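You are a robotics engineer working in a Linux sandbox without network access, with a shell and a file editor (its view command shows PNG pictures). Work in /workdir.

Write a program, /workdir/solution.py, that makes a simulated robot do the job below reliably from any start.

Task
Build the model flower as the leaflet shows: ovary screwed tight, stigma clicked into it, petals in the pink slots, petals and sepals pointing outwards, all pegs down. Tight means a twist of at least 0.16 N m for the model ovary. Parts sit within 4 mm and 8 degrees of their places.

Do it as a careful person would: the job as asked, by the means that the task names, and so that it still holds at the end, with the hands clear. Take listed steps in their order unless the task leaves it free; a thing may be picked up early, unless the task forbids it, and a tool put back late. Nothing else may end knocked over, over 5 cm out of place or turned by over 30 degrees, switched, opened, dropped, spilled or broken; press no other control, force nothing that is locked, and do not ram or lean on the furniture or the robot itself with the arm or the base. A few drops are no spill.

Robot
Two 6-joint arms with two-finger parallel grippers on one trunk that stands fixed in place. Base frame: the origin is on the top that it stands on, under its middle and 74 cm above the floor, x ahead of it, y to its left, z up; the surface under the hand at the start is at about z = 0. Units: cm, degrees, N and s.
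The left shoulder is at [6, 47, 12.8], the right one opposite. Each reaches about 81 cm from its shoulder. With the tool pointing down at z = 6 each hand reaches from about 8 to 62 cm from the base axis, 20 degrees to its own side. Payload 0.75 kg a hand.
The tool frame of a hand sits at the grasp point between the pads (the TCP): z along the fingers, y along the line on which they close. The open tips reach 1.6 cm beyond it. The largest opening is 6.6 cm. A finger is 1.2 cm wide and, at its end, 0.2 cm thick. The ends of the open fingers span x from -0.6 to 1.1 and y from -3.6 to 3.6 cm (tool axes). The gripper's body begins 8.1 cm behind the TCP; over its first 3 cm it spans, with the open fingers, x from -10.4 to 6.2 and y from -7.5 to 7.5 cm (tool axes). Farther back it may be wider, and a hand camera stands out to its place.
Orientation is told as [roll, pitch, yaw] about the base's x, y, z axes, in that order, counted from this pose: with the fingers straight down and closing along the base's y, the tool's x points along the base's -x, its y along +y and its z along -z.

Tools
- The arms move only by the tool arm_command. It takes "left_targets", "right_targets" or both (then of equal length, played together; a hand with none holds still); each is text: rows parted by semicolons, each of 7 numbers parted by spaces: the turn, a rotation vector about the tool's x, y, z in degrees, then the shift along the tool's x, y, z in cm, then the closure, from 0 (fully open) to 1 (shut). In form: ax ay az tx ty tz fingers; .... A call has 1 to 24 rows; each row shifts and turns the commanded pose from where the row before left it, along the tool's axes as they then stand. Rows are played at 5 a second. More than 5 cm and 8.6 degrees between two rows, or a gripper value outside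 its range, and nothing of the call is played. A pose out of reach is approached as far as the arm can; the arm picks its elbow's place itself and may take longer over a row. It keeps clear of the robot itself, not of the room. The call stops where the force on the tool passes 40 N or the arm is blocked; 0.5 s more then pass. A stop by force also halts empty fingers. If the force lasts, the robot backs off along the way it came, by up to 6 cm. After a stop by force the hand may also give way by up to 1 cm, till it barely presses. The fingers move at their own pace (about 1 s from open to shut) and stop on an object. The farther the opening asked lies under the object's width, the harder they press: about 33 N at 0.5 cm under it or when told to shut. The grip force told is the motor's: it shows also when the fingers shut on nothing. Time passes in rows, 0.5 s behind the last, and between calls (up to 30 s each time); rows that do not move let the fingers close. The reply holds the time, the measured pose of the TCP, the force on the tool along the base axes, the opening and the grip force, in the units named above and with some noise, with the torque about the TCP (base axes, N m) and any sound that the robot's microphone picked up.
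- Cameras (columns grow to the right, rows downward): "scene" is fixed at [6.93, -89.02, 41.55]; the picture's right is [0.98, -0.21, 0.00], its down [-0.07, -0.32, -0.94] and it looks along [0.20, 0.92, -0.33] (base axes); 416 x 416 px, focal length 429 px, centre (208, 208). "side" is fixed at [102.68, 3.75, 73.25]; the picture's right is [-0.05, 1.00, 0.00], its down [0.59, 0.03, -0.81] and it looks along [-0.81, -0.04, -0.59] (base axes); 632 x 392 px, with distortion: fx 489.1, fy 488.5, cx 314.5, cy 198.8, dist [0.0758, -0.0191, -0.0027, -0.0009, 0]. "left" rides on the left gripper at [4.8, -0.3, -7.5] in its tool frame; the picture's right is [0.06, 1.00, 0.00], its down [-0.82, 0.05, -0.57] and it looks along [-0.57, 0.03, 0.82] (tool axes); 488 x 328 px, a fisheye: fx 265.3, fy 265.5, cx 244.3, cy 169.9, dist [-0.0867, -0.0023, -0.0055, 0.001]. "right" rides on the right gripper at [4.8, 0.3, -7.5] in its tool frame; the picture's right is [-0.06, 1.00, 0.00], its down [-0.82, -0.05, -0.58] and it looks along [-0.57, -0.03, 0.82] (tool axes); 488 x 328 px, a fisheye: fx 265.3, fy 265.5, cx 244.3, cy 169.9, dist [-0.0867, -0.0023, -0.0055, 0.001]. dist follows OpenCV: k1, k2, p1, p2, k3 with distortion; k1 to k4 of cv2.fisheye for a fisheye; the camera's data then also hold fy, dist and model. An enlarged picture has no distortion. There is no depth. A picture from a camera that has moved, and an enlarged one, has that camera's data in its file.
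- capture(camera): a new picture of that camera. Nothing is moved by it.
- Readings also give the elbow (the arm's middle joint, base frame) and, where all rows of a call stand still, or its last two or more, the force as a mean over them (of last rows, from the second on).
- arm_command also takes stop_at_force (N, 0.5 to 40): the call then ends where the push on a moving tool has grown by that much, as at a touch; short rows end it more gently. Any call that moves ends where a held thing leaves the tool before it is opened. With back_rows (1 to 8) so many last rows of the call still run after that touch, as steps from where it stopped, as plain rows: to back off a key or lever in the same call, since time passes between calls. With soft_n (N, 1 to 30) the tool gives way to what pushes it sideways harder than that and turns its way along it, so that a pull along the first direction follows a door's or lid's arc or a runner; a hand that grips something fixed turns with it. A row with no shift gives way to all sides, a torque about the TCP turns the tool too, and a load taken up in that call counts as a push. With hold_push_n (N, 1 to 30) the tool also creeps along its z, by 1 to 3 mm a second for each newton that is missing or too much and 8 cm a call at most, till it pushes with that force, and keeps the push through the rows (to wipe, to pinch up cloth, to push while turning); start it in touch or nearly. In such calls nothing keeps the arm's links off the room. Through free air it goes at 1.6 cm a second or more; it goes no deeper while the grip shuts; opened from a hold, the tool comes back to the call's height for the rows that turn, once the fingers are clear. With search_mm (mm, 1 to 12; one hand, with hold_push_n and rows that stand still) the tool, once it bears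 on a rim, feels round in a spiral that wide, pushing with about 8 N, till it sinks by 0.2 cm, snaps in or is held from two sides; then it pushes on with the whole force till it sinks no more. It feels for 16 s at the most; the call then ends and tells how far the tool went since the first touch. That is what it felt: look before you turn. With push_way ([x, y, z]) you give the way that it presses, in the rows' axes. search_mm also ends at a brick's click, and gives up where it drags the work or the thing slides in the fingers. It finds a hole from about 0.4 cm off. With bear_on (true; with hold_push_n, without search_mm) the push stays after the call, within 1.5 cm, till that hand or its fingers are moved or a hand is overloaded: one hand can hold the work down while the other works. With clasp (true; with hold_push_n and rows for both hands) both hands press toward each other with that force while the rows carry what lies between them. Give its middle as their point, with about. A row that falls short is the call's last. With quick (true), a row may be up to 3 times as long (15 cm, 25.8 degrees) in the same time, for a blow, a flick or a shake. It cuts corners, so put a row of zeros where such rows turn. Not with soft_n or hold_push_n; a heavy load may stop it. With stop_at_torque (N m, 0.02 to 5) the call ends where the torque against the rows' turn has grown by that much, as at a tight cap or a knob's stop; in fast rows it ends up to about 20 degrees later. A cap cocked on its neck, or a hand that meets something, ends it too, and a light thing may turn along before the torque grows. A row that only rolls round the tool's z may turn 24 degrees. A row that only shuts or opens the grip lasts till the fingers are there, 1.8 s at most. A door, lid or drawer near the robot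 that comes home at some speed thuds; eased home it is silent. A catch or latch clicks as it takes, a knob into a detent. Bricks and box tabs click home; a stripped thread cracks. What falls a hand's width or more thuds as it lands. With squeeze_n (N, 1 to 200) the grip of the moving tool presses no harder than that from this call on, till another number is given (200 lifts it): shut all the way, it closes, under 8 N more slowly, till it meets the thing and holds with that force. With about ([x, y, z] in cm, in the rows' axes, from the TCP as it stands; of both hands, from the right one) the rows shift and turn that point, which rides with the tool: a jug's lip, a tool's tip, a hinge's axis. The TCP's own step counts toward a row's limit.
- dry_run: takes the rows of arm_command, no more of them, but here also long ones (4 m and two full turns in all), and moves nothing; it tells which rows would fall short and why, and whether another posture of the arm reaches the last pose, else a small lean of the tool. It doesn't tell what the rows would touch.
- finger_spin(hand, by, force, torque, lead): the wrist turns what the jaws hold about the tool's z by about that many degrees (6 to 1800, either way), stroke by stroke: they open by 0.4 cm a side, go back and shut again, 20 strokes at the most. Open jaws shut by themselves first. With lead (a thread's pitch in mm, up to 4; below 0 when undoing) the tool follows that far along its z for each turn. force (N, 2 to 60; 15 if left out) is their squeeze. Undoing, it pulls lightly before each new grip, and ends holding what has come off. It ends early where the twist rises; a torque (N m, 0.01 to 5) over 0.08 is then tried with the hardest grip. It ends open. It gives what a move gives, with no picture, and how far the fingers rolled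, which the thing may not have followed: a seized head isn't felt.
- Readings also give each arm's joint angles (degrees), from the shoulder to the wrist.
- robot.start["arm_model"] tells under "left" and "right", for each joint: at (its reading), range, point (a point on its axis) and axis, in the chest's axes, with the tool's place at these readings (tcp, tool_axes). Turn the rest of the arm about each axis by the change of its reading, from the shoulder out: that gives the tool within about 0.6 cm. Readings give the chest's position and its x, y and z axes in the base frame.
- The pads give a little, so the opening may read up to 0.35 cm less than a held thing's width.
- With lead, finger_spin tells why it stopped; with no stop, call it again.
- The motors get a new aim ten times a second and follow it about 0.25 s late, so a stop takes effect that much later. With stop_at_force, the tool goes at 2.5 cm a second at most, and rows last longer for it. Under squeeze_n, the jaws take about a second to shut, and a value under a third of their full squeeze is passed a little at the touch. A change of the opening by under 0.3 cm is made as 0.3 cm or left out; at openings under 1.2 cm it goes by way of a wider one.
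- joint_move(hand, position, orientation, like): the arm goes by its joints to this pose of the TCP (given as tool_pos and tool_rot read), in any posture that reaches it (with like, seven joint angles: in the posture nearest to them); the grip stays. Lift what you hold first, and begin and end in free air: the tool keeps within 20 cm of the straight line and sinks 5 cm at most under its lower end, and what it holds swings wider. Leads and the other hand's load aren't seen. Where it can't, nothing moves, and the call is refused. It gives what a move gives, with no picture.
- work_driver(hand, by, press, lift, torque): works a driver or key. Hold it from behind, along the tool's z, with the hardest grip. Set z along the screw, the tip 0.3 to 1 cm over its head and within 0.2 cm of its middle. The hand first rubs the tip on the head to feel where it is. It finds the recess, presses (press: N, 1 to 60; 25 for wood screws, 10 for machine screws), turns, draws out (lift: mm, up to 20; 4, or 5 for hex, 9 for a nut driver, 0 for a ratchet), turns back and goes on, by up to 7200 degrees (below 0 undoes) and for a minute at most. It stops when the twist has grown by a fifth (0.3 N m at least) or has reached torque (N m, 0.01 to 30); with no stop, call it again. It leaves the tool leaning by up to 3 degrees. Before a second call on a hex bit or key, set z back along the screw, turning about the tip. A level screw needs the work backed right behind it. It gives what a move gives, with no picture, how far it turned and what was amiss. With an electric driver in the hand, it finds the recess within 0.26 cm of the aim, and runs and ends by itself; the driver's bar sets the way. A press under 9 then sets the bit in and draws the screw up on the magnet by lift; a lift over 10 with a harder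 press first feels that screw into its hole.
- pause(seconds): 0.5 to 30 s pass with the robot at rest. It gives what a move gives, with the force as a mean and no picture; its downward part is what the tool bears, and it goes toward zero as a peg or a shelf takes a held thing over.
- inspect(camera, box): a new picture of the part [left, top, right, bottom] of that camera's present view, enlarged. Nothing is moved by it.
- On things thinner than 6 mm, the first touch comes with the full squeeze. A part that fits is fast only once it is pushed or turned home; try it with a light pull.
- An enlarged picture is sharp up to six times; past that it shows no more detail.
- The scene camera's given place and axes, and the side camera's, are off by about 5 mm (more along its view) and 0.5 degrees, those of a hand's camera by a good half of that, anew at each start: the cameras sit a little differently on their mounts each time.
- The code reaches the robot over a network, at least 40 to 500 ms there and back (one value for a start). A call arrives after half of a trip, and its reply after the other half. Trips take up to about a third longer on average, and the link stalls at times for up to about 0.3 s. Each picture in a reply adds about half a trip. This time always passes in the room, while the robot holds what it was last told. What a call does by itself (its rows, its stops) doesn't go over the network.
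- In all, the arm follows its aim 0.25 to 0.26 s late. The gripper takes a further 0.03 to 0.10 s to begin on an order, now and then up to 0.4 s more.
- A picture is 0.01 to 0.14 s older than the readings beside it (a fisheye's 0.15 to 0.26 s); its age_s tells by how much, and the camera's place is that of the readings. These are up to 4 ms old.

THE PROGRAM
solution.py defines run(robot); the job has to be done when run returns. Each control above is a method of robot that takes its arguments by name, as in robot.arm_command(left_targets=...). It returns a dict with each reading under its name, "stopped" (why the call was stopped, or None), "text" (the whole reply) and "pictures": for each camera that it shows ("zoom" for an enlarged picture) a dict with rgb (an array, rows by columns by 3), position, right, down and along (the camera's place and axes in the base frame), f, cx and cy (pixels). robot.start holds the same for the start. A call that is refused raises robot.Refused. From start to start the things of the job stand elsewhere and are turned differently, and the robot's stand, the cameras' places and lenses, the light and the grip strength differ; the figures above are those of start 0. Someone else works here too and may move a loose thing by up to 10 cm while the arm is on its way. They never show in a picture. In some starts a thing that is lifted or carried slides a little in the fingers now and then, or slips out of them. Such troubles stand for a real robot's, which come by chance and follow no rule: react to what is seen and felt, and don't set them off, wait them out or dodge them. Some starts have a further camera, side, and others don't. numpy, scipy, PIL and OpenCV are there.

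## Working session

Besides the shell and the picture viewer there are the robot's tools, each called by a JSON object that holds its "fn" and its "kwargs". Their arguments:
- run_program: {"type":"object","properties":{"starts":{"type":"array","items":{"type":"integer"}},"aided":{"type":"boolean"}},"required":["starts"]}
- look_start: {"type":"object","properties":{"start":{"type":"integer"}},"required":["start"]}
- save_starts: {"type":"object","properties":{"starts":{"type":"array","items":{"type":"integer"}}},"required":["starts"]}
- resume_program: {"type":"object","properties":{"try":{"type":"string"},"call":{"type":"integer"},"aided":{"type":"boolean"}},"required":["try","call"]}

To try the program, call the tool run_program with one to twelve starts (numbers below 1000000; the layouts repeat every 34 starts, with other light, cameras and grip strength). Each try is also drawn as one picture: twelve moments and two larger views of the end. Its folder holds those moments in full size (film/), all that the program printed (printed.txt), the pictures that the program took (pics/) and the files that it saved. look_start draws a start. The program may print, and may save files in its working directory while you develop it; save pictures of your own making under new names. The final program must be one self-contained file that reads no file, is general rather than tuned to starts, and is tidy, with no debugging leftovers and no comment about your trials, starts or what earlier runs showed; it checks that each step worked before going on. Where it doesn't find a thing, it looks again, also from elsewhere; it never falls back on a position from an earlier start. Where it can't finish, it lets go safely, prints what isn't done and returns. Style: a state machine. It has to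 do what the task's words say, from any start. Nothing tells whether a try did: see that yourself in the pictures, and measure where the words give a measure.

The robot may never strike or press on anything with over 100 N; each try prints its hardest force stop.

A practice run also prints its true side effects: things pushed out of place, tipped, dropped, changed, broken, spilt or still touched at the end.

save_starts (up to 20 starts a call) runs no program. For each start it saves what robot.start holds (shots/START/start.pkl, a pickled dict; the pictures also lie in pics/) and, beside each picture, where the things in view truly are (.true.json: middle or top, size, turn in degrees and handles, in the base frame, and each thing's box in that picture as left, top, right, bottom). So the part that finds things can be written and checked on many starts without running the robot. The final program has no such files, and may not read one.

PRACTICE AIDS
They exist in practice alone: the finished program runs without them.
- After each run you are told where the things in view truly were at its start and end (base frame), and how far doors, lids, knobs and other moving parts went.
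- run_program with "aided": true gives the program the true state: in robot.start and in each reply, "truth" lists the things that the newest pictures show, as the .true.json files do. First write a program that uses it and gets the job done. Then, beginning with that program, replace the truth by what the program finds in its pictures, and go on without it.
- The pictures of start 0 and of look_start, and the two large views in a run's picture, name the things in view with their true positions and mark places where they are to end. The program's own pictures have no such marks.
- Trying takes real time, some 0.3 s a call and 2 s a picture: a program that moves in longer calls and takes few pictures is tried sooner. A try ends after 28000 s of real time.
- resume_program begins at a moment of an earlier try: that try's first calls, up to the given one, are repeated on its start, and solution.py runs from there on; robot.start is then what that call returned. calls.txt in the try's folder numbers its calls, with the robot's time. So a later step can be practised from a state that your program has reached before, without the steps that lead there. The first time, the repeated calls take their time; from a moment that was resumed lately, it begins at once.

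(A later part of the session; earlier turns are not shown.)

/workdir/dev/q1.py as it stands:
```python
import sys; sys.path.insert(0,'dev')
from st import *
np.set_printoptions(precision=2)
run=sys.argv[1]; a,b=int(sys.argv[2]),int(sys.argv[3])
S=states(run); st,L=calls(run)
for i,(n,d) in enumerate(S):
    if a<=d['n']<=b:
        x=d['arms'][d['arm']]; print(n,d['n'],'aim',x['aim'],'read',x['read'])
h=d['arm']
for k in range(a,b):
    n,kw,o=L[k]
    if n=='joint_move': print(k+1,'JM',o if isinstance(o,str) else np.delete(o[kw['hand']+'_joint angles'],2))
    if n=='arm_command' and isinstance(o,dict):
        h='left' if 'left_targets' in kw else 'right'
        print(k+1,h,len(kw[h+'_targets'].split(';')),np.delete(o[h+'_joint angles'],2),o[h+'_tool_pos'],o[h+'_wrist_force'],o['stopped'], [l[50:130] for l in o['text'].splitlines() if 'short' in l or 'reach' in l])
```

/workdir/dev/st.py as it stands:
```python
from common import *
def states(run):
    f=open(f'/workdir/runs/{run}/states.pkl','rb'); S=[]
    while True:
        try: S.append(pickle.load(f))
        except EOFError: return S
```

```bash
cd /workdir; cat src/e_arm.py
```

```text
# ---------------------------------------------------------------- the arms

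MOUNTS = {"left": twist([4.755, -0.285, -7.52, -28.08, -26.445, 83.65]),
          "right": twist([4.755, 0.285, -7.52, -26.865, -28.53, 90.22])}
WAIST, SHOULDER = np.eye(6, dtype=int)[:2]
STRAIGHT = 14  # the elbow's reading below which rows can't be relied on to bend it again
TOUCH = 12  # an upward force, in N, that is more than the joints' friction


class Stopped(Exception):
    """A move ended before its last row."""


class Arm:
    """One arm, moved by its joints. Poses and angles are the true ones, as far as the calibration knows them."""

    JITTER = np.array([0.09, 0.2, 0.28, 0.13, 0.25, 0.12])  # degrees by which a joint's small move may miss
    STIFFNESS = np.array([3.3, 3.3, 3.6, 1.2, 1.2, 1.0])  # N m a degree

    def __init__(self, robot, hand):
        self.robot, self.hand = robot, hand
        self.side = 1 if hand == "left" else -1
        self.chain = Chain(hand, robot.start)
        self.lens, self.mount, self.gains = robot.start["pictures"][hand], MOUNTS[hand], np.ones(3)
        self.offsets = np.zeros(6)
        self.lags = {way: np.zeros(6) for way in (-1, 0, 1)}
        self.closure, self.sure, self.heard = 0.0, False, ""
        self.note(robot.start)
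        self.aim = self.read
        self.gains = self.view(straightened(self.lens)).gains()

    # What the arm reads

    def note(self, reply):
        turned = Rotation.from_euler("xyz", reply[self.hand + "_tool_rot"], degrees=True).as_matrix()
        self.read = self.chain.inverse(pose(turned @ FINGERS_DOWN, reply[self.hand + "_tool_pos"]))
        angles = np.delete(reply[self.hand + "_joint angles"], 2)
        if self.read is None or np.abs(self.read - angles).max() > 2:
            self.read = angles
        self.opening, self.reply = reply[self.hand + "_gripper_width"], reply
        self.heard += str(reply.get("heard") or "")

    @property
    def joints(self):
        return self.read + self.offsets

    @property
    def tool(self):
        return self.chain.forward(self.joints)

    @property
    def bearing(self):
        """The force with which the hand bears on what is under it."""
        return self.reply[self.hand + "_wrist_force"][2]

    @property
    def torque(self):
        """The twist about the tool's z that the wrist puts out, its own friction included."""
        return -float(self.tool[:3, 2] @ self.reply[self.hand + "_torque"])

    def solve(self, T):
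        """Joint angles for this pose of the tool, or None where they would be near a limit or a dead point."""
        q = self.chain.inverse(T)
        if q is None:
            return None
        read, (low, high) = q - self.offsets, self.chain.limits.T
        easy = self.bend(q) > 26 and q[2] < 165 and abs(q[3]) < 115 and min(q[4], read[4]) > 14
        return q if easy and (read > low + 3).all() and (read < high - 3).all() else None

    def lifted(self, q, rise):
        """Joint angles that take the hand up from q by so many cm, by turning the shoulder alone."""
        span = np.linalg.norm((self.chain.forward(q)[:3, 3] - self.chain.shoulder)[:2])
        return q - math.degrees(rise / span) * SHOULDER

    def bend(self, q):
        """The elbow's angle at these joint angles: the true one or the one that is read, whichever is less."""
        return 0 if q is None else q[2] - max(0, self.offsets[2])

    def backed(self, distance):
        """Joint angles that draw the hand back along its fingers; near full stretch the shoulder lifts it instead."""
        q = self.chain.inverse(self.tool @ shift(-distance * EZ))
        return q if self.bend(q) > 24 else self.lifted(self.joints, distance)

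    # Pictures

    def view(self, picture):
        return View(picture, self.tool @ self.mount, self.gains, fingers_at(self.tool, self.opening))

    def look(self):
        return self.view(straightened(self.robot.capture(camera=self.hand)["pictures"][self.hand]))

    def zoom(self, points, pad=1.0):
        """An enlarged view that holds these points and a pad of some centimetres round them."""
        local = apply(inv(self.tool @ self.mount), points)
        local[:, 2] = np.maximum(local[:, 2], 1.0)
        px = cv2.fisheye.projectPoints(local[:, None], np.zeros(3), np.zeros(3), lens_matrix(self.lens),
                                       np.array(self.lens["dist"]))[0][:, 0]
        pad = pad * self.lens["f"] / np.linalg.norm(local, axis=1).min()
        rows, columns = self.lens["rgb"].shape[:2]
        frame_low, frame_high = np.array([(columns - rows) / 2 - 20, 0]), np.array([(columns + rows) / 2 + 20, rows])
        low = np.clip(px.min(0) - pad, frame_low, frame_high - 80)
        high = np.clip(px.max(0) + pad, low + 80, frame_high)
        box = [int(v) for v in (*low, *high)]
        return self.view(self.robot.inspect(camera=self.hand, box=box)["pictures"]["zoom"])

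    # Moves

    def aim_for(self, q, ways):
        """The aim at which joints that move in these ways (-1, 0, 1) come to rest at q, against weight and friction."""
        elbow, wrist, _ = self.chain.links(q)
        sag = 0.02 * sum(np.linalg.norm((p - self.chain.shoulder)[:2]) for p in (elbow, wrist))
        friction = np.array([0.28, 0.3 + 0.35 * sag, 0.45, 0.15, 0.15, 0.25])
        learnt = np.array([self.lags[way][k] for k, way in enumerate(ways)])
        return q - self.offsets - np.array([0, sag, 0.5, 0, 0, 0]) + ways * friction - learnt

    def learn(self, q, ways):
        for k, (way, miss) in enumerate(zip(ways, np.clip(self.joints - q, -0.8, 0.8))):
            if way:
                self.lags[way][k] += 0.35 * miss
                self.lags[-way][k] += 0.1 * miss
        self.lags = {way: np.clip(lag, -1.2, 1.2) for way, lag in self.lags.items()}
        self.lags[0] = (self.lags[1] + self.lags[-1]) / 2

    def play(self, aims, **options):
        """Sends joint aims as rows; an aim that is too far for one row takes several."""
        longest, fine = np.array([4.4, 7.6]) * (3 if options.get("quick") else 1), [self.aim]
        for aim in aims:
            count = int((gap(self.chain.forward(fine[-1]), self.chain.forward(aim)) / longest).max()) + 1
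            fine += [*np.linspace(fine[-1], aim, count + 1)[1:]]
        for k in range(0, len(fine) - 1, 24):
            poses = [self.chain.forward(q) for q in fine[k:k + 25]]
            moves = [untwist(inv(a) @ b) for a, b in zip(poses, poses[1:])]
            rows = ";".join(" ".join(f"{v:.5f}" for v in (*move[3:], *move[:3], self.closure)) for move in moves)
            self.note(self.robot.arm_command(**{self.hand + "_targets": rows}, **options))
            self.aim = fine[k + len(moves)]
            if self.reply["stopped"] or "out of reach" in self.reply["text"] or self.read[2] < STRAIGHT:
                self.lose_aim()
                raise Stopped(self.reply["stopped"] or "out of reach")

    def lose_aim(self):
        self.aim, self.sure = self.aim_for(self.joints, np.zeros(6, int)), False

    def regain_aim(self):
        """Sets the commanded pose anew, as stops reset it and rows let it drift, and bends a stretched elbow.

        The hand must be in free air.
        """
        self.lose_aim()
        if self.aim[2] < 22:
            self.aim = self.lifted(self.aim + (34 - self.aim[2]) * np.array([0, -0.5, 1, 0, -0.5, 0]), 4)
        T = self.chain.forward(self.aim)
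        angles = Rotation.from_matrix(T[:3, :3] @ FINGERS_DOWN).as_euler("xyz", degrees=True)
        self.note(self.robot.joint_move(hand=self.hand, position=T[:3, 3].tolist(), orientation=angles.tolist(),
                                        like=np.insert(self.aim, 2, 0).tolist()))
        self.sure = True

    def follow(self, path, pace=9.0, free=True, settle=2, **options):
        """Goes through these joint angles at up to pace cm a row, starting and ending gently."""
        corners = [self.joints, *path]
        fine = np.vstack([np.linspace(a, b, 12, endpoint=False) for a, b in zip(corners, corners[1:])] + [path[-1]])
        poses = [self.chain.forward(q) for q in fine]
        moves = np.array([gap(a, b) for a, b in zip(poses, poses[1:])]) / [1, 2]
        effort = np.cumsum([0, *np.maximum(moves.max(1), np.abs(np.diff(fine, axis=0)).max(1) / 2.2) / pace + 1e-6])
        for count in itertools.count(1):
            steps = np.minimum(1, np.minimum(np.arange(count) + 1, count - np.arange(count) - 0.4) / 2.2)
            if steps.sum() >= effort[-1]:
                break
        marks = np.cumsum(steps) * effort[-1] / steps.sum()
        ways, last, aims = np.zeros(6, int), self.joints, []
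        for q in np.column_stack([np.interp(marks, effort, column) for column in fine.T]):
            moved = np.abs(q - last) > 0.12
            ways, last = np.where(moved, np.sign(q - last), ways).astype(int), np.where(moved, q, last)
            aims.append(self.aim_for(q, ways))
        self.play(aims + aims[-1:] * settle, quick=pace > 3.5, **options)
        if free:
            self.learn(path[-1], ways)

    def line(self, T, pace=3.0, free=True):
        """Moves the tool straight to this pose."""
        path = [self.chain.inverse(blend(self.tool, T, t)) for t in np.linspace(0, 1, 5)[1:]]
        if any(q is None for q in path):
            raise Stopped("out of reach")
        self.follow(path, pace, free)

    def trim(self, T, point, bounds, tries=6):
        """Nudges the fewest joints until a point of the tool is where it would be at T, or the hand touches down.

        bounds holds the errors that may remain: sideways and upward in cm, and in degrees.
        """
        weights = 1 / np.repeat(bounds, (2, 1, 3))
        for attempt in range(tries + 1):
            if self.bearing > TOUCH:
                self.relax()
                return False
            q = self.joints
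            error = self.miss(q, T, point) * weights
            if max(np.linalg.norm(error[:2]), abs(error[2]), np.linalg.norm(error[3:])) < 1:
                return True
            if attempt == tries:
                return False
            J = np.column_stack([error - self.miss(q + 0.01 * e, T, point) * weights for e in np.eye(6)]) / 0.01
            options = []
            for chosen in list(itertools.product((0, 1), repeat=6))[1:]:
                A = J * chosen
                change = np.linalg.lstsq(A, error, rcond=1e-6)[0] * chosen
                options.append((((error - A @ change) ** 2).sum() + ((A * self.JITTER) ** 2).sum(), change))
            change = min(options, key=lambda option: option[0])[1]
            change *= min(1, 5 / np.abs(change).max())
            ways = np.sign(change).astype(int)
            aim = self.aim_for(q + change, ways)
            count = int(np.abs(change).max() / 2) + 1
            self.play([self.aim + (aim - self.aim) * (k + 1) / count for k in range(count)])
            self.learn(q + change, ways)

    def lower(self, distance, pace=0.5):
        """Moves the hand down by so many cm, or up, by turning the shoulder alone."""
        aim = self.aim.copy()
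        aim[1] = self.aim_for(self.lifted(self.joints, -distance), SHOULDER * (1 if distance > 0 else -1))[1]
        self.play([*np.linspace(self.aim, aim, int(abs(aim[1] - self.aim[1]) / pace) + 2)[1:], aim])

    def push(self, newtons):
        """Bears down by that much more, by shifting each joint's aim as far as the joint would give way."""
        rises = [self.chain.forward(self.joints + 0.01 * e)[2, 3] - self.tool[2, 3] for e in np.eye(6)]
        self.play([self.aim - newtons * np.array(rises) / 100 / math.radians(0.01) / self.STIFFNESS] * 2)

    def relax(self):
        """Stops bearing on whatever the hand touches."""
        self.play([*np.linspace(self.aim, self.aim_for(self.joints, np.zeros(6, int)), 4)[1:]], quick=True)

    def miss(self, q, T, point):
        here = self.chain.forward(q)
        return np.concatenate([apply(T, point) - apply(here, point), rotvec(T[:3, :3] @ here[:3, :3].T)])

    def set_opening(self, opening):
        """The fingers go to this opening with the next move."""
        self.closure = float(np.clip(1 - opening / 6.6, 0, 1))

    def grip(self, opening, **options):
        self.set_opening(opening)
        self.play([self.aim], **options)


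def calibrate(arms, sightings):
    """Sets the arms' joint offsets and camera mounts from sightings of the disc.

    A sighting holds an arm, its readings, and the disc's pose in its camera's axes.
    Gives the disc's pose and the misfit of the sightings, which is about 1 if they agree.
    """
    spreads = np.array([1.2, 0.5, 0.5, 3.5, 3.5, 3.5, 0.25, 0.25, 0.25, 0.3, 0.3, 0.3])
    arm, read, seen = sightings[0]
    first = arm.chain.forward(read + arm.offsets) @ arm.mount @ seen

    def disc(x):
        return pose(rot_z(azimuth(first[:3, 0]) + x[2]), [first[0, 3] + x[0], first[1, 3] + x[1], DISC_LEVEL])

    def residuals(x):
        errors = dict(zip(arms, x[3:].reshape(-1, 12)))
        found = [error / spreads for error in errors.values()]
        for arm, read, seen in sightings:
            T = arm.chain.forward(read + errors[arm][:6]) @ MOUNTS[arm.hand] @ twist(errors[arm][6:]) @ seen
            found.append(untwist(inv(disc(x)) @ nearest_spoke(T, disc(x))) / np.repeat((0.05, 0.2), 3))
        return np.concatenate(found)

    result = least_squares(residuals, np.zeros(3 + 12 * len(arms)))
    for arm, error in zip(arms, result.x[3:].reshape(-1, 12)):
        arm.offsets, arm.mount = error[:6], MOUNTS[arm.hand] @ twist(error[6:])
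    return disc(result.x), math.sqrt(2 * result.cost / (6 * len(sightings)))


def nearest_spoke(T, like):
    """The disc looks the same every fifth of a turn; this is the one of its poses that is nearest to another."""
    return min((T @ spoke for spoke in SPOKES), key=lambda option: gap(option, like)[1])
```

```bash
cd /workdir; ls runs/042_start241 | head -30; ls runs/042_start241/film; cat src/f_scene.py
```

```text
calls.pkl
calls.txt
film
film.png
log.txt
o024_part.jpg
o025_part.jpg
o026_held.jpg
o027_part.jpg
o028_held.jpg
o029_held.jpg
o029_stand.jpg
o030_held.jpg
o030_stand.jpg
o031_fitted.jpg
o031_stand.jpg
o032_fitted.jpg
o032_stand.jpg
o033_fitted.jpg
o033_stand.jpg
o034_fitted.jpg
o034_stand.jpg
o035_fitted.jpg
o035_stand.jpg
o036_fitted.jpg
o036_stand.jpg
o037_part.jpg
o038_held.jpg
o039_held.jpg
o039_stand.jpg
00_0s.png
01_35s.png
02_82s.png
03_148s.png
04_215s.png
05_298s.png
06_415s.png
07_571s.png
08_745s.png
09_920s.png
10_1080s.png
11_1229s.png


# ---------------------------------------------------------------- kinds of parts and ways to hold them

PAD = np.array([0.35, 0, 1.2])
SLACK, RELEASE = 0.55, 0.35  # room between each finger and a part on the way to it, and on letting go
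GRAZE = 0.25  # the tips may come this much nearer to what lies under them than to other things


class Grasp:
    """The tool's pose in a part's axes, and the width of the part between the fingers."""

    def __init__(self, tool, width, cost=0.0):
        self.tool, self.width, self.cost = tool, width, cost
        self.wide = min(6.6, width + 3.2)

    def fits(self, cloud):
        """Whether the fingers can shut without meeting another piece of the part."""
        x, y, z = apply(inv(self.tool), cloud).T
        x0, x1, inner, outer = (np.interp(z, FINGER[:, 0], column) for column in FINGER.T[1:])
        beside = np.abs(y) - self.width / 2
        return not ((z < TIP[2] + 0.1) & (x > x0 - 0.1) & (x < x1 + 0.1)
                    & (beside > inner + 0.08) & (beside < outer + SLACK + 0.1)).any()


class Kind:
    """One kind of part.

    holds: rows of azimuths, leans toward the camera's side, point of contact, width and cost of its grasps.
    rests: directions of the part that point up when it lies still, the handiest first.
    depth: how far it sinks into its seat. squeeze: the hardest grip that it gets, in N.
    Round parts are the same at any turn about their axis.
    """

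    def __init__(self, name, shape, tints, grain, seats, depth, holds, rests, squeeze=200, is_round=False):
        self.name, self.shape, self.seats, self.depth, self.is_round = name, shape, seats, depth, is_round
        self.rests, self.squeeze = unit(rests), squeeze
        self.looks = Looks([shape], tints, [EZ, *rests], range(0, 360, 15), grain)
        if is_round:
            self.looks.usual = np.array([*{tuple(R[:, 2].round(3)): R for R in self.looks.usual}.values()])
        self.cloud, self.coarse = shape.cloud(0.25), shape.cloud(0.9)
        self.foot = shape.vertices[:, 2].min() * EZ
        self.spins = [turn([0, 0, angle]) for angle in (range(0, 360, 15) if is_round else [0])]
        grasps = [Grasp(pose(rot_z(around) @ rot_y(-lean) @ FINGERS_DOWN, contact) @ shift(-PAD), width,
                        cost + min(1, (lean / 70) ** 2))
                  for arounds, leans, contact, width, cost in holds for around in arounds for lean in leans]
        self.grasps = [grasp for grasp in grasps if grasp.fits(self.cloud)]

    def tidy(self, T):
        """Turns a round part about its axis so that its x axis points up, or ahead if it stands."""
        return frame(T[:3, 2], EZ if abs(T[2, 2]) < 0.9 else EX, T[:3, 3]) if self.is_round else T

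    def apart(self, A, B):
        """Distance and angle between two poses of a part."""
        distance = np.linalg.norm(apply(A, self.shape.centre) - apply(B, self.shape.centre))
        return np.array([distance, angle_between(A[:3, 2], B[:3, 2]) if self.is_round else gap(A, B)[1]])

    def sits(self, T, seat):
        """Whether a part at this pose is in that seat. Ovary and stigma stand higher until they are made fast."""
        distance, angle = self.apart(T, seat)
        return distance < (0.72 if self.name in ("ovary", "stigma") else 0.42) and angle < 7.5


LEANS = range(-50, 61, 10)
ASIDE = (-105, -90, -75, 75, 90, 105)
UNDER = range(120, 241, 20)
KINDS = {kind.name: kind for kind in [
    Kind("ovary", OVARY, ["lime"], 0.35, [np.eye(4)], 1.3,
         [([0], [*LEANS, *ASIDE, -135, -120, 120, 135, 180], (0, 0, 1.3), 3.6, 0)],
         [EZ, EX, -EZ], is_round=True),
    Kind("sepal", SEPAL, ["leaf"], 0.35, SEPAL_SEATS, 1.35,
         [([0, 180], LEANS, (-0.1, 0, 1.05), 1.4, 0), ([90, 270], LEANS, (0, 0, 1.35), 1.6, 0.5),
          ([0, 180], [*ASIDE, *UNDER], (-0.1, 0, 0.6), 1.4, 0), ([90, 270], [*ASIDE, *UNDER], (0, 0, -0.85), 1.0, 0),
          ([90, 270], ASIDE, (0, 0, 1.6), 1.6, 1)],
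         [(-0.336, 0, 0.942), (0.247, 0.969, 0), (0.247, -0.969, 0), EX, (-0.207, 0, -0.978),
          (0.169, 0.932, 0.32), (0.169, -0.932, 0.32)]),
    Kind("petal", PETAL, ["pink"], 0.55, PETAL_SEATS, 1.35,
         [([0, 180], LEANS, (-0.2, 0, 1.05), 1.4, 0),
          ([0, 180], [*ASIDE, *UNDER], (-0.2, 0, 0.6), 1.4, 0), ([90, 270], [*ASIDE, *UNDER], (0, 0, -0.85), 1.0, 0)],
         [(-0.509, 0, 0.861), (0.426, 0.905, 0), (0.426, -0.905, 0), (0.231, 0, -0.973),
          (-0.488, 0.318, 0.813), (-0.488, -0.318, 0.813), (-0.3, 0, 0.95)], squeeze=16),
    Kind("stigma", STIGMA, ["orange", "lime"], 0.3, [shift([0, 0, 4.3])], 1.15,
         [([0], [*LEANS, *ASIDE], (0, 0, 4.35), 1.82, 0), ([0], ASIDE, (0, 0, 2.0), 0.86, 3)],
         [(0.999, 0, -0.04)], is_round=True),
    Kind("stamen", STAMEN, ["yellow", "cream"], 0.3, STAMEN_SEATS, 1.35,
         [([0], [*LEANS, *ASIDE], (0, 0, 6.65), 1.3, 0), *(([0], ASIDE, (0, 0, z), 0.6, 3) for z in (1.9, 4.0))],
         [(0.999, 0, -0.03)], is_round=True)]}
BOARD_LOOKS = Looks([BOARD], ["wood"], [EZ], range(-24, 25, 3), 0.8, level=True)


class Part:
    """A part and its pose: in the room while it is loose, in the disc's axes once it is fitted."""

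    def __init__(self, kind, T):
        self.kind, self.pose, self.failures, self.moves = kind, T, [], 0

    def bad_luck(self, hold):
        """Cost of trying a hold that is like those that have failed on this part."""
        angles = [gap(failed.grasp.tool, hold.grasp.tool)[1] for failed in self.failures if failed.arm is hold.arm]
        return 0.3 * len(self.failures) + 3 * sum(math.exp(-(angle / 15) ** 2) for angle in angles)

    @property
    def centre(self):
        return apply(self.pose, self.kind.shape.centre)


# ---------------------------------------------------------------- the scene and the room for the hand

class HandCloud:
    """Points on the hand; pads is the room that each of them wants round it."""

    def __init__(self, near, far, body):
        parts = []
        for side in (1, -1):
            finger = Shape([([[(x1, side * yi, z), (x0, side * yi, z), (x0, side * yo, z), (x1, side * yo, z)]
                              for z, x0, x1, yi, yo in FINGER], "dark")])
            fine, coarse = finger.cloud(near), finger.cloud(far)
            parts.append((np.vstack([fine[fine[:, 2] > -1], coarse[coarse[:, 2] <= -1]]), side, 0))
        for x0, x1, y, z0, z1 in HAND_BOXES:
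            parts.append((Shape([(box_rings(x0, x1, -y, y, z0, z1), "dark")]).cloud(body), 0, 0.25 * body))
        self.points = np.vstack([points for points, _, _ in parts])
        self.sides = np.concatenate([np.full(len(points), side) for points, side, _ in parts])
        self.pads = np.concatenate([pad + 0.035 * (TIP[2] - points[:, 2]) for points, _, pad in parts])

    def at(self, opening):
        return self.points + np.outer(self.sides * opening / 2, EY)


FINE_HAND, COARSE_HAND = HandCloud(0.35, 0.8, 2.4), HandCloud(1.0, 2.0, 3.6)


class Scene:
    """What is known of the things on the table."""

    def __init__(self, arms):
        self.arms, self.stand, self.leaflet = arms, None, None
        self.boards, self.loose, self.fitted = [], [], []

    def free_seats(self, kind):
        taken = [part.pose[:3, 3] for part in self.fitted if part.kind is kind]
        return [seat for seat in kind.seats if all(np.linalg.norm(seat[:3, 3] - p) > 1 for p in taken)]

    def missing(self, kind):
        return len(kind.seats) - sum(part.kind is kind for part in self.loose + self.fitted)

    def fitted_one(self, name):
        return next((part for part in self.fitted if part.kind.name == name), None)

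    def adopt(self, kind, T):
        """Notes a part that was found at this pose, as fitted if that is one of the free seats."""
        seat = next((seat for seat in self.free_seats(kind) if kind.sits(T, self.stand @ seat)), None)
        if seat is None:
            self.loose.append(Part(kind, self.settled(kind, T)))
        else:
            self.fitted.append(Part(kind, seat))

    def flower(self, without=None):
        """The fitted parts as posed shapes in the disc's axes."""
        return [(part.kind.shape, part.pose) for part in self.fitted if part is not without]

    def things(self, without=None):
        """The posed shapes that may hide something."""
        return [*((shape, self.stand) for shape in (DISC, MARKS, FOOT)), *((BOARD, T) for T in self.boards),
                *((shape, self.stand @ T) for shape, T in self.flower(without)),
                *((part.kind.shape, part.pose) for part in self.loose if part is not without)]

    def top(self):
        """The height of the flower as it is now."""
        return DISC_LEVEL + max([1.3, *(apply(T, shape.vertices)[:, 2].max() for shape, T in self.flower())])

    def solids(self, points):
        """Distance from the table, the boards, the leaflet, the stand and the robot's bases; below 0 inside."""
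        found = points[:, 2]
        boxes = [(T, (11.5, 13, BOARD_LEVEL)) for T in (T @ shift(-BOARD_LEVEL * EZ) for T in self.boards)]
        if self.leaflet is not None:
            boxes.append((self.leaflet @ LEAFLET_TILT @ shift([0.5, 0, 15]), (0.7, 21.3, 15.5)))
        for T, half in boxes:
            beyond = np.abs(apply(inv(T), points)) - half
            found = np.minimum(found, np.linalg.norm(np.maximum(beyond, 0), axis=1) + np.minimum(beyond.max(1), 0))
        drums = [(np.zeros(2), 5.6, -9, 9.0), (np.zeros(2), 2.6, -9, 99)]
        for arm in self.arms:
            drums += [(arm.chain.shoulder[:2], 10.7, -9, 9.0), (arm.chain.shoulder[:2], 6.5, -9, 32)]
        if self.stand is not None:
            drums += [(self.stand[:2, 3], 7.1, DISC_LEVEL - 2, DISC_LEVEL), (self.stand[:2, 3], 7.5, -9, 2.2),
                      (self.stand[:2, 3], 1.2, -9, DISC_LEVEL)]
        for (x, y), radius, low, high in drums:
            aside = np.hypot(points[:, 0] - x, points[:, 1] - y) - radius
            above = np.abs(points[:, 2] - (low + high) / 2) - (high - low) / 2
            distance = np.hypot(np.maximum(aside, 0), np.maximum(above, 0)) + np.minimum(np.maximum(aside, above), 0)
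            found = np.minimum(found, distance)
        return found

    def search(self, kind, views, without=None):
        """A search for parts that distrusts poses in which they would reach into something solid."""
        def oddness(T):
            return 0 if T[2, 2] > 0.97 else 0.3 * max(0, -self.solids(apply(T, kind.coarse)).min() - 0.5)

        return Search(kind.looks, views, self.things(without), oddness)

    def settled(self, kind, T):
        """A measured pose, moved up or down onto what the part rests on."""
        for board in self.boards:
            x, y, z = apply(inv(board), T[:3, 3])
            if abs(x) < 10.8 and abs(y) < 12.3 and abs(z) < 0.7 and T[2, 2] > 0.97:
                return kind.tidy(shift(-z * EZ) @ T)
        rises = np.arange(0, 0.71, 0.05)
        sunk = [max(0, -self.solids(apply(T, kind.cloud) + rise * EZ).min()) + 0.6 * rise for rise in rises]
        return kind.tidy(shift(rises[np.argmin(sunk)] * EZ) @ T)


class Room:
    """The free room in a scene, leaving one part out."""

    def __init__(self, scene, without=None):
        self.scene = scene
        clouds = [apply(part.pose, part.kind.cloud) for part in scene.loose if part is not without]
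        clouds += [apply(scene.stand @ part.pose, part.kind.cloud) for part in scene.fitted if part is not without]
        self.tree = cKDTree(np.vstack([[(0, 0, -9)], *clouds]), balanced_tree=False)

    def parts(self, points, limit=2.5):
        return np.minimum(self.tree.query(points, distance_upper_bound=limit)[0], limit)

    def around(self, points, limit=2.5):
        return np.minimum(self.parts(points, limit), self.scene.solids(points))

    def for_hand(self, *stages):
        """The least room round the hand at some stages, each a pose of the tool and an opening."""
        points = np.vstack([apply(tool, FINE_HAND.at(opening)) for tool, opening in stages])
        room = np.minimum(self.parts(points), self.scene.solids(points + GRAZE * EZ))
        return (room.reshape(len(stages), -1) - FINE_HAND.pads).min()

    def along(self, arm, path, load):
        """How much more room there is along a path of joint angles than is wanted; less is wanted at its ends."""
        steps = np.vstack([np.linspace(a, b, int(np.abs(b - a)[:3].max() / 2 + np.abs(b - a).max() / 12) + 2)
                           for a, b in zip(path, path[1:])])
        body = np.vstack([COARSE_HAND.at(arm.opening), load])
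        points = np.array([apply(arm.chain.forward(q), body) for q in steps])
        from_ends = np.minimum(*(np.linalg.norm(points - points[k], axis=2) for k in (0, -1)))
        room = self.around(points.reshape(-1, 3), 3.5).reshape(from_ends.shape)
        other = next(other for other in self.scene.arms if other is not arm)
        _, wrist, tool = other.chain.links(other.joints)
        for point, radius in ((wrist, 5), (apply(tool, [-2, 0, -10]), 9), (tool[:3, 3], 4)):
            room = np.minimum(room, np.linalg.norm(points - point, axis=2) - radius)
        wanted = np.minimum(3.0, 0.8 * np.minimum(room[0], room[-1]) + 0.2 * from_ends)
        return (room - wanted).min()

    def route(self, arm, goal, load=np.zeros((0, 3))):
        """Joint angles that lead to the goal, over the things in the way."""
        options = []
        for level in (0, 12, 17, 22, 26, 30, 35):
            ends = [raised(arm, q, load, level) for q in (arm.joints, goal)]
            path = [q for q in ends if q is not None] + [goal]
            options.append((self.along(arm, [arm.joints, *path], load), path))
            if options[-1][0] >= 0:
                break
        return max(options, key=lambda option: option[0])[1]


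def raised(arm, q, load, level):
    """Joint angles that lift the hand and its load to this level, or None if they are above it."""
    T = arm.chain.forward(q)
    rise = level - apply(T, np.vstack([COARSE_HAND.points, load]))[:, 2].min()
    return within_reach(arm, shift(rise * EZ) @ T) if rise > 1 else None


def within_reach(arm, T):
    """Joint angles for this pose, with the hand leaning out as far as it takes to get there."""
    outward = unit((T[:3, 3] - arm.chain.shoulder) * [1, 1, 0])
    for lean in (0, 6, 12, 20, 30, 45):
        q = arm.solve(pose(rot(lean * np.cross(outward, EZ)) @ T[:3, :3], T[:3, 3]))
        if q is not None:
            return q
    return None
```

View /workdir/runs/042_start241/film.png

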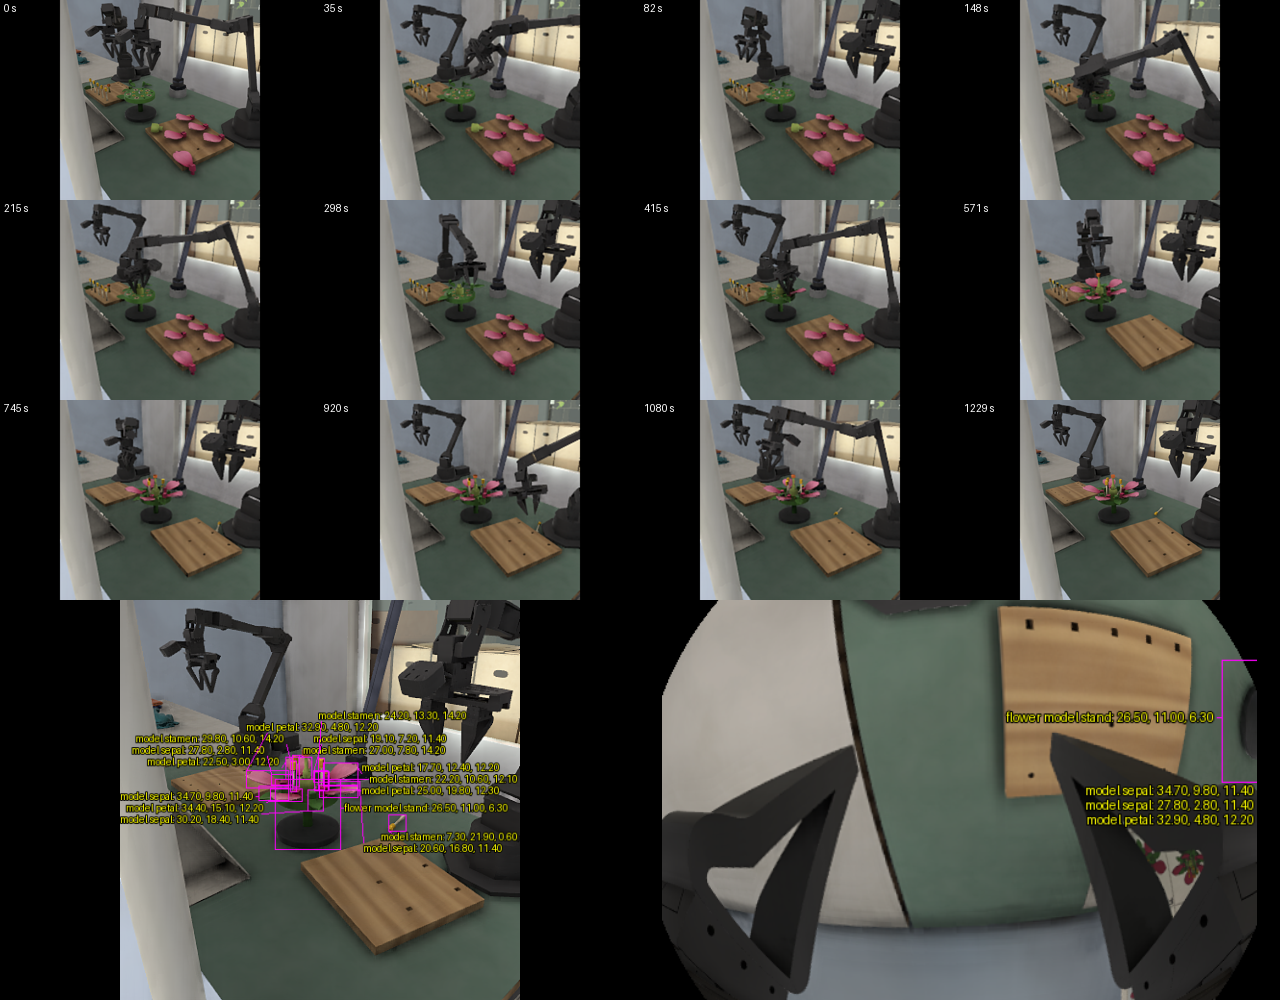

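```bash
cd /workdir; python3 dev/q1.py 042_start241 484 535 | cut -c1-250; sed -n 494,506p runs/042_start241/calls.txt | cut -c1-400
```

```text
verify 485 aim [ 57.22  32.06  40.01   9.59  94.68 -41.14] read [ 57.34  33.76  41.21   9.51  94.75 -41.61]
choose 486 aim [ 57.22  32.06  40.01   9.59  94.68 -41.14] read [ 57.34  33.76  41.21   9.51  94.75 -41.61]
fetch 486 aim [ 57.22  32.06  40.01   9.59  94.68 -41.14] read [ 57.34  33.76  41.21   9.51  94.75 -41.61]
carry 494 aim [ 16.58  27.77  81.37  30.59 108.84  42.11] read [ 16.51  29.74  81.97  30.03 108.75  41.75]
lay_down 495 aim [ 16.58  27.77  81.37  30.59 108.84  42.11] read [ 16.51  29.74  81.97  30.03 108.75  41.75]
recover 496 aim [ 97.71  49.3   30.09 -45.41  89.29  77.75] read [ 97.54  50.6   30.71 -45.69  89.22  77.68]
carry 498 aim [ 97.67  46.72  28.66 -45.43  89.49  77.12] read [ 97.52  47.7   29.25 -45.35  89.69  77.23]
lay_down 499 aim [ 97.67  46.72  28.66 -45.43  89.49  77.12] read [ 97.52  47.7   29.25 -45.35  89.69  77.23]
recover 500 aim [ 97.56  49.04  31.71 -44.02  87.32  79.01] read [ 97.4   50.33  32.33 -44.3   87.25  78.95]
carry 502 aim [ 97.5   45.29  32.86 -43.95  86.91  79.33] read [ 97.38  46.61  33.32 -43.89  87.18  79.33]
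lay_down 503 aim [ 97.5   45.29  32.86 -43.95  86.91  79.33] read [ 97.38  46.61  33.32 -43.89  87.18  79.33]
recover 504 aim [ 64.59  33.34  49.53 -10.95  98.83  66.88] read [ 64.42  34.43  50.15 -11.23  98.76  66.81]
carry 506 aim [ 64.57  29.09  49.84 -11.16  98.82  66.9 ] read [ 64.44  30.07  50.41 -11.39  98.99  66.85]
lost 506 aim [ 64.57  29.09  49.84 -11.16  98.82  66.9 ] read [ 64.44  30.07  50.41 -11.39  98.99  66.85]
survey 507 aim [ 64.57  29.09  49.84 -11.16  98.82  66.9 ] read [ 64.45  30.06  50.4  -11.39  99.01  66.86]
choose 530 aim [  51.6    19.31   57.51   -5.31   90.4  -153.75] read [  51.35   18.57   60.7    -5.02   89.48 -153.46]
fetch 530 aim [  51.6    19.31   57.51   -5.31   90.4  -153.75] read [  51.35   18.57   60.7    -5.02   89.48 -153.46]
recover 531 aim [ 56.18  -5.48 135.21  -2.71  81.21 -96.61] read [ 56.08  -5.6  136.29  -2.52  80.97 -96.67]
choose 534 aim [ 56.57 -19.3  132.74  -2.44  84.84 -96.5 ] read [ 56.52 -19.49 133.73  -2.44  84.62 -96.53]
fetch 534 aim [ 56.57 -19.3  132.74  -2.44  84.84 -96.5 ] read [ 56.52 -19.49 133.73  -2.44  84.62 -96.53]
485 right 6 [ 57.4  33.8  41.1   9.5  94.9 -41.6] [32.41, 0.3, 22.86] [2.8, 3.7, -0.3] None []
487 right 13 [ 13.2  35.1  72.7  29.4 114.2  41.7] [40.99, -29.57, 12.17] [0.8, -0.5, 1.2] None []
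489 right 1 [ 13.3  35.1  72.8  29.4 114.1  41.3] [40.92, -29.59, 12.11] [0.6, 0.8, 1.5] None []
490 right 5 [ 14.8  32.6  80.6  29.7 108.4  39.5] [38.85, -28.62, 10.39] [5.8, 1.6, 0.1] None []
491 right 5 [ 16.1  31.8  84.7  30.2 105.   38.7] [37.56, -27.82, 9.18] [4.6, 0.8, -1.2] None []
492 right 1 [ 16.3  31.8  84.6  29.8 105.   38.9] [37.51, -27.79, 9.13] [-1.3, -1.3, -0.5] None []
493 right 1 [ 16.4  31.8  84.6  29.7 105.   39.2] [37.47, -27.78, 9.11] [0.9, -0.9, 0.3] None []
494 right 6 [ 16.5  29.7  81.9  30.  108.8  41.7] [37.73, -27.73, 11.99] [-0.9, -0.2, -2.5] None []
496 right 16 [ 97.6  50.7  30.5 -45.6  89.4  77.5] [12.41, 13.35, 18.06] [1.5, -8.5, -1.1] None ["arm can: row 11 (row 11: the arm would meet the robot's body; short by 0.5 cm an"]
497 right 6 [ 97.5  47.9  29.3 -45.7  89.4  77. ] [12.48, 13.16, 21.55] [-1.7, 7.9, 0.9] None []
498 JM [ 97.5  47.8  29.  -45.3  89.8  77.1]
500 right 7 [ 97.4  50.3  32.3 -44.3  87.4  78.9] [12.15, 13.71, 17.19] [-0.7, 2.2, 2.0] None ["arm can: row 2 (row 2: the arm would meet the robot's body; short by 2.8 cm and "]
501 right 6 [ 97.4  46.5  33.5 -44.2  86.9  79.2] [12.25, 13.26, 20.47] [-1.4, 10.9, 2.0] None []
502 JM [ 97.4  46.5  33.5 -43.8  87.1  79.3]
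504 right 14 [ 64.4  34.3  50.2 -11.2  98.7  66.8] [31.28, -3.08, 17.48] [0.2, 0.4, -0.1] stopped in row 5 (right hand): the held thing left the tool; the commanded pose is now the measured one []
505 right 6 [ 64.4  30.1  50.5 -11.4  98.7  66.7] [31.11, -3.64, 21.13] [0.4, 2.9, -0.7] None []
506 JM [ 64.4  30.1  50.3 -11.3  99.1  66.8]
507 right 1 [ 64.4  30.1  50.3 -11.3  99.1  66.8] [31.02, -3.68, 21.2] [-1.3, -1.1, -0.6] None []
508 right 7 [ 66.1 -10.9  97.7   6.7 109.3  40.1] [13.97, -23.61, 25.98] [1.4, 4.3, 1.5] None []
509 right 1 [ 66.1 -10.9  97.7   6.7 109.3  40.1] [13.96, -23.62, 25.97] [1.1, 3.1, -0.1] None []
511 right 6 [ 71.9  -7.9  95.1  -1.4 112.5   5. ] [14.2, -23.36, 26.01] [-0.5, -2.6, -2.1] None []
513 right 9 [ 25.3 -12.3  99.2 -18.1 100.1 -83.8] [32.93, -41.0, 26.18] [2.2, 2.1, 1.2] None []
515 right 7 [  13.   -32.2  122.6  -14.5   83.6 -133.6] [27.72, -47.05, 21.88] [2.7, 1.6, 1.5] None []
517 right 9 [  51.9   19.2   60.2   -9.6   91.7 -156. ] [38.25, -11.26, 25.18] [-2.5, -5.0, -2.8] None []
519 right 16 [ 10.5 -32.6 111.6  -3.5 105.6   8.3] [22.65, -45.09, 27.15] [2.5, 1.5, 1.2] None []
520 left 7 [ 66.  -11.2  97.9  11.1 106.6  43.4] [12.94, 22.36, 26.01] [-0.3, 3.9, -2.7] None []
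521 left 1 [ 66.  -11.   97.8  11.2 106.8  43.4] [12.91, 22.32, 26.01] [-1.1, 2.5, -2.4] None []
523 left 6 [ 71.7  -8.3  94.9   3.2 110.5   7.7] [13.08, 22.36, 26.07] [-1.0, 3.7, -1.9] None []
525 left 9 [ 24.6 -12.4  99.3 -13.7  97.8 -81.3] [33.12, 39.73, 25.66] [1.1, -1.1, 0.5] None []
527 left 7 [  12.6  -32.   121.7   -9.9   81.9 -130.8] [28.3, 45.49, 22.11] [1.4, -2.1, 2.1] None []
529 left 9 [  51.3   18.5   60.7   -5.    89.5 -153.5] [37.68, 10.16, 25.44] [-3.4, 4.7, -2.7] None []
531 left 9 [ 56.1  -5.6 136.2  -2.5  81.  -96.7] [15.23, 34.8, 6.72] [1.0, 0.5, 1.3] None ["rm can: row 7 (row 7: the arm would meet the robot's body; short by 0.6 cm and 0"]
532 left 1 [ 56.1  -5.4 136.3  -2.5  80.8 -96.6] [15.24, 34.8, 6.63] [0.2, -0.5, 2.1] None []
533 left 8 [ 56.6 -19.5 133.8  -2.3  84.6 -96.5] [15.73, 33.7, 11.84] [0.8, -0.3, -2.1] None []
534 JM [ 56.6 -19.5 133.7  -2.5  84.6 -96.5]
535 left 5 [ 56.5  -4.7 136.2  -2.9  80.2 -96.2] [15.38, 34.65, 6.36] [0.5, -0.7, 2.6] None []
494 729.9 s arm_command
495 730.1 s inspect
496 733.3 s arm_command
497 735.2 s arm_command
498 736.1 s joint_move
499 736.3 s inspect
500 737.6 s arm_command
501 739.5 s arm_command
502 740.4 s joint_move
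503 740.6 s inspect
504 743.1 s arm_command
505 745.0 s arm_command
506 745.9 s joint_move
```

```bash
cd /workdir; cat dev/off.py; cat dev/q1.py
```

```text
"""offline job: off.job(run, state-call) and views of given pictures with the arm at that reading"""
import sys; sys.path.insert(0,'/workdir/dev')
from st import *
import st as _st
_src=open('/workdir/dev/hook.py').read(); exec(_src[_src.index('REGAIN ='):_src.index('def STOP')])
exec(_src[_src.index('EXPOSE = {}'):_src.index('class Rec')])
_cache={}
def load(run):
    if run not in _cache: _cache[run]=(states(run),*calls(run))
    return _cache[run]
def job_at(run,n,name=None):
    S,st,L=load(run); name,d=[s for s in S if s[1]['n']<=n and (name is None or s[0]==name)][-1]
    return _load(Still(st),d)
def view_at(job,run,pic):
    S,st,L=load(run); k=0; last=None
    for i,(n,kw,o) in enumerate(L):
        if n in('capture','inspect'):
            k+=1
            if k==pic:
                for a in job.arms: a.note(last)
                a=job.arms[HANDS.index(kw['camera'])]; job.arm=a; p=list(o['pictures'].values())[0]
                return a.view(p if n=='inspect' else straightened(p))
        elif isinstance(o,dict) and 'left_tool_pos' in o: last=o
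def call_of(run,pic):
    S,st,L=load(run); return [i+1 for i,c in enumerate(L) if c[0] in('capture','inspect')][pic-1]
load_job=_load
class Tape:
    class Refused(Exception): pass
    def __init__(s,st,L,n): s.start=st; s.L=L; s.n=n; s.pic=sum(c[0] in('capture','inspect') for c in L[:n])
    def __getattr__(s,name):
        def call(**kw):
            c=s.L[s.n]
            if c[0]!=name: raise EOFError
            s.n+=1; s.pic+=name in('capture','inspect'); return c[2]
        return call
def taped(run,n,name=None):
    S,st,L=load(run); name,d=[s for s in S if s[1]['n']<=n and (name is None or s[0]==name)][-1]
    j=_load(Tape(st,L,d['n']),d)
    for a in j.arms: a.reply=next(c[2] for c in L[:d['n']][::-1] if isinstance(c[2],dict) and 'left_tool_pos' in c[2] and c[0] not in('capture','inspect'))
    return j
def gname(g): return f"{azimuth(g.tool[:3,1])-90:.0f}/{-math.degrees(math.atan2(np.cross(g.tool[:3,1],EZ)@g.tool[:3,2],-g.tool[2,2])):.0f}"
import sys; sys.path.insert(0,'dev')
from st import *
np.set_printoptions(precision=2)
run=sys.argv[1]; a,b=int(sys.argv[2]),int(sys.argv[3])
S=states(run); st,L=calls(run)
for i,(n,d) in enumerate(S):
    if a<=d['n']<=b:
        x=d['arms'][d['arm']]; print(n,d['n'],'aim',x['aim'],'read',x['read'])
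h=d['arm']
for k in range(a,b):
    n,kw,o=L[k]
    if n=='joint_move': print(k+1,'JM',o if isinstance(o,str) else np.delete(o[kw['hand']+'_joint angles'],2))
    if n=='arm_command' and isinstance(o,dict):
        h='left' if 'left_targets' in kw else 'right'
        print(k+1,h,len(kw[h+'_targets'].split(';')),np.delete(o[h+'_joint angles'],2),o[h+'_tool_pos'],o[h+'_wrist_force'],o['stopped'], [l[50:130] for l in o['text'].splitlines() if 'short' in l or 'reach' in l])
```

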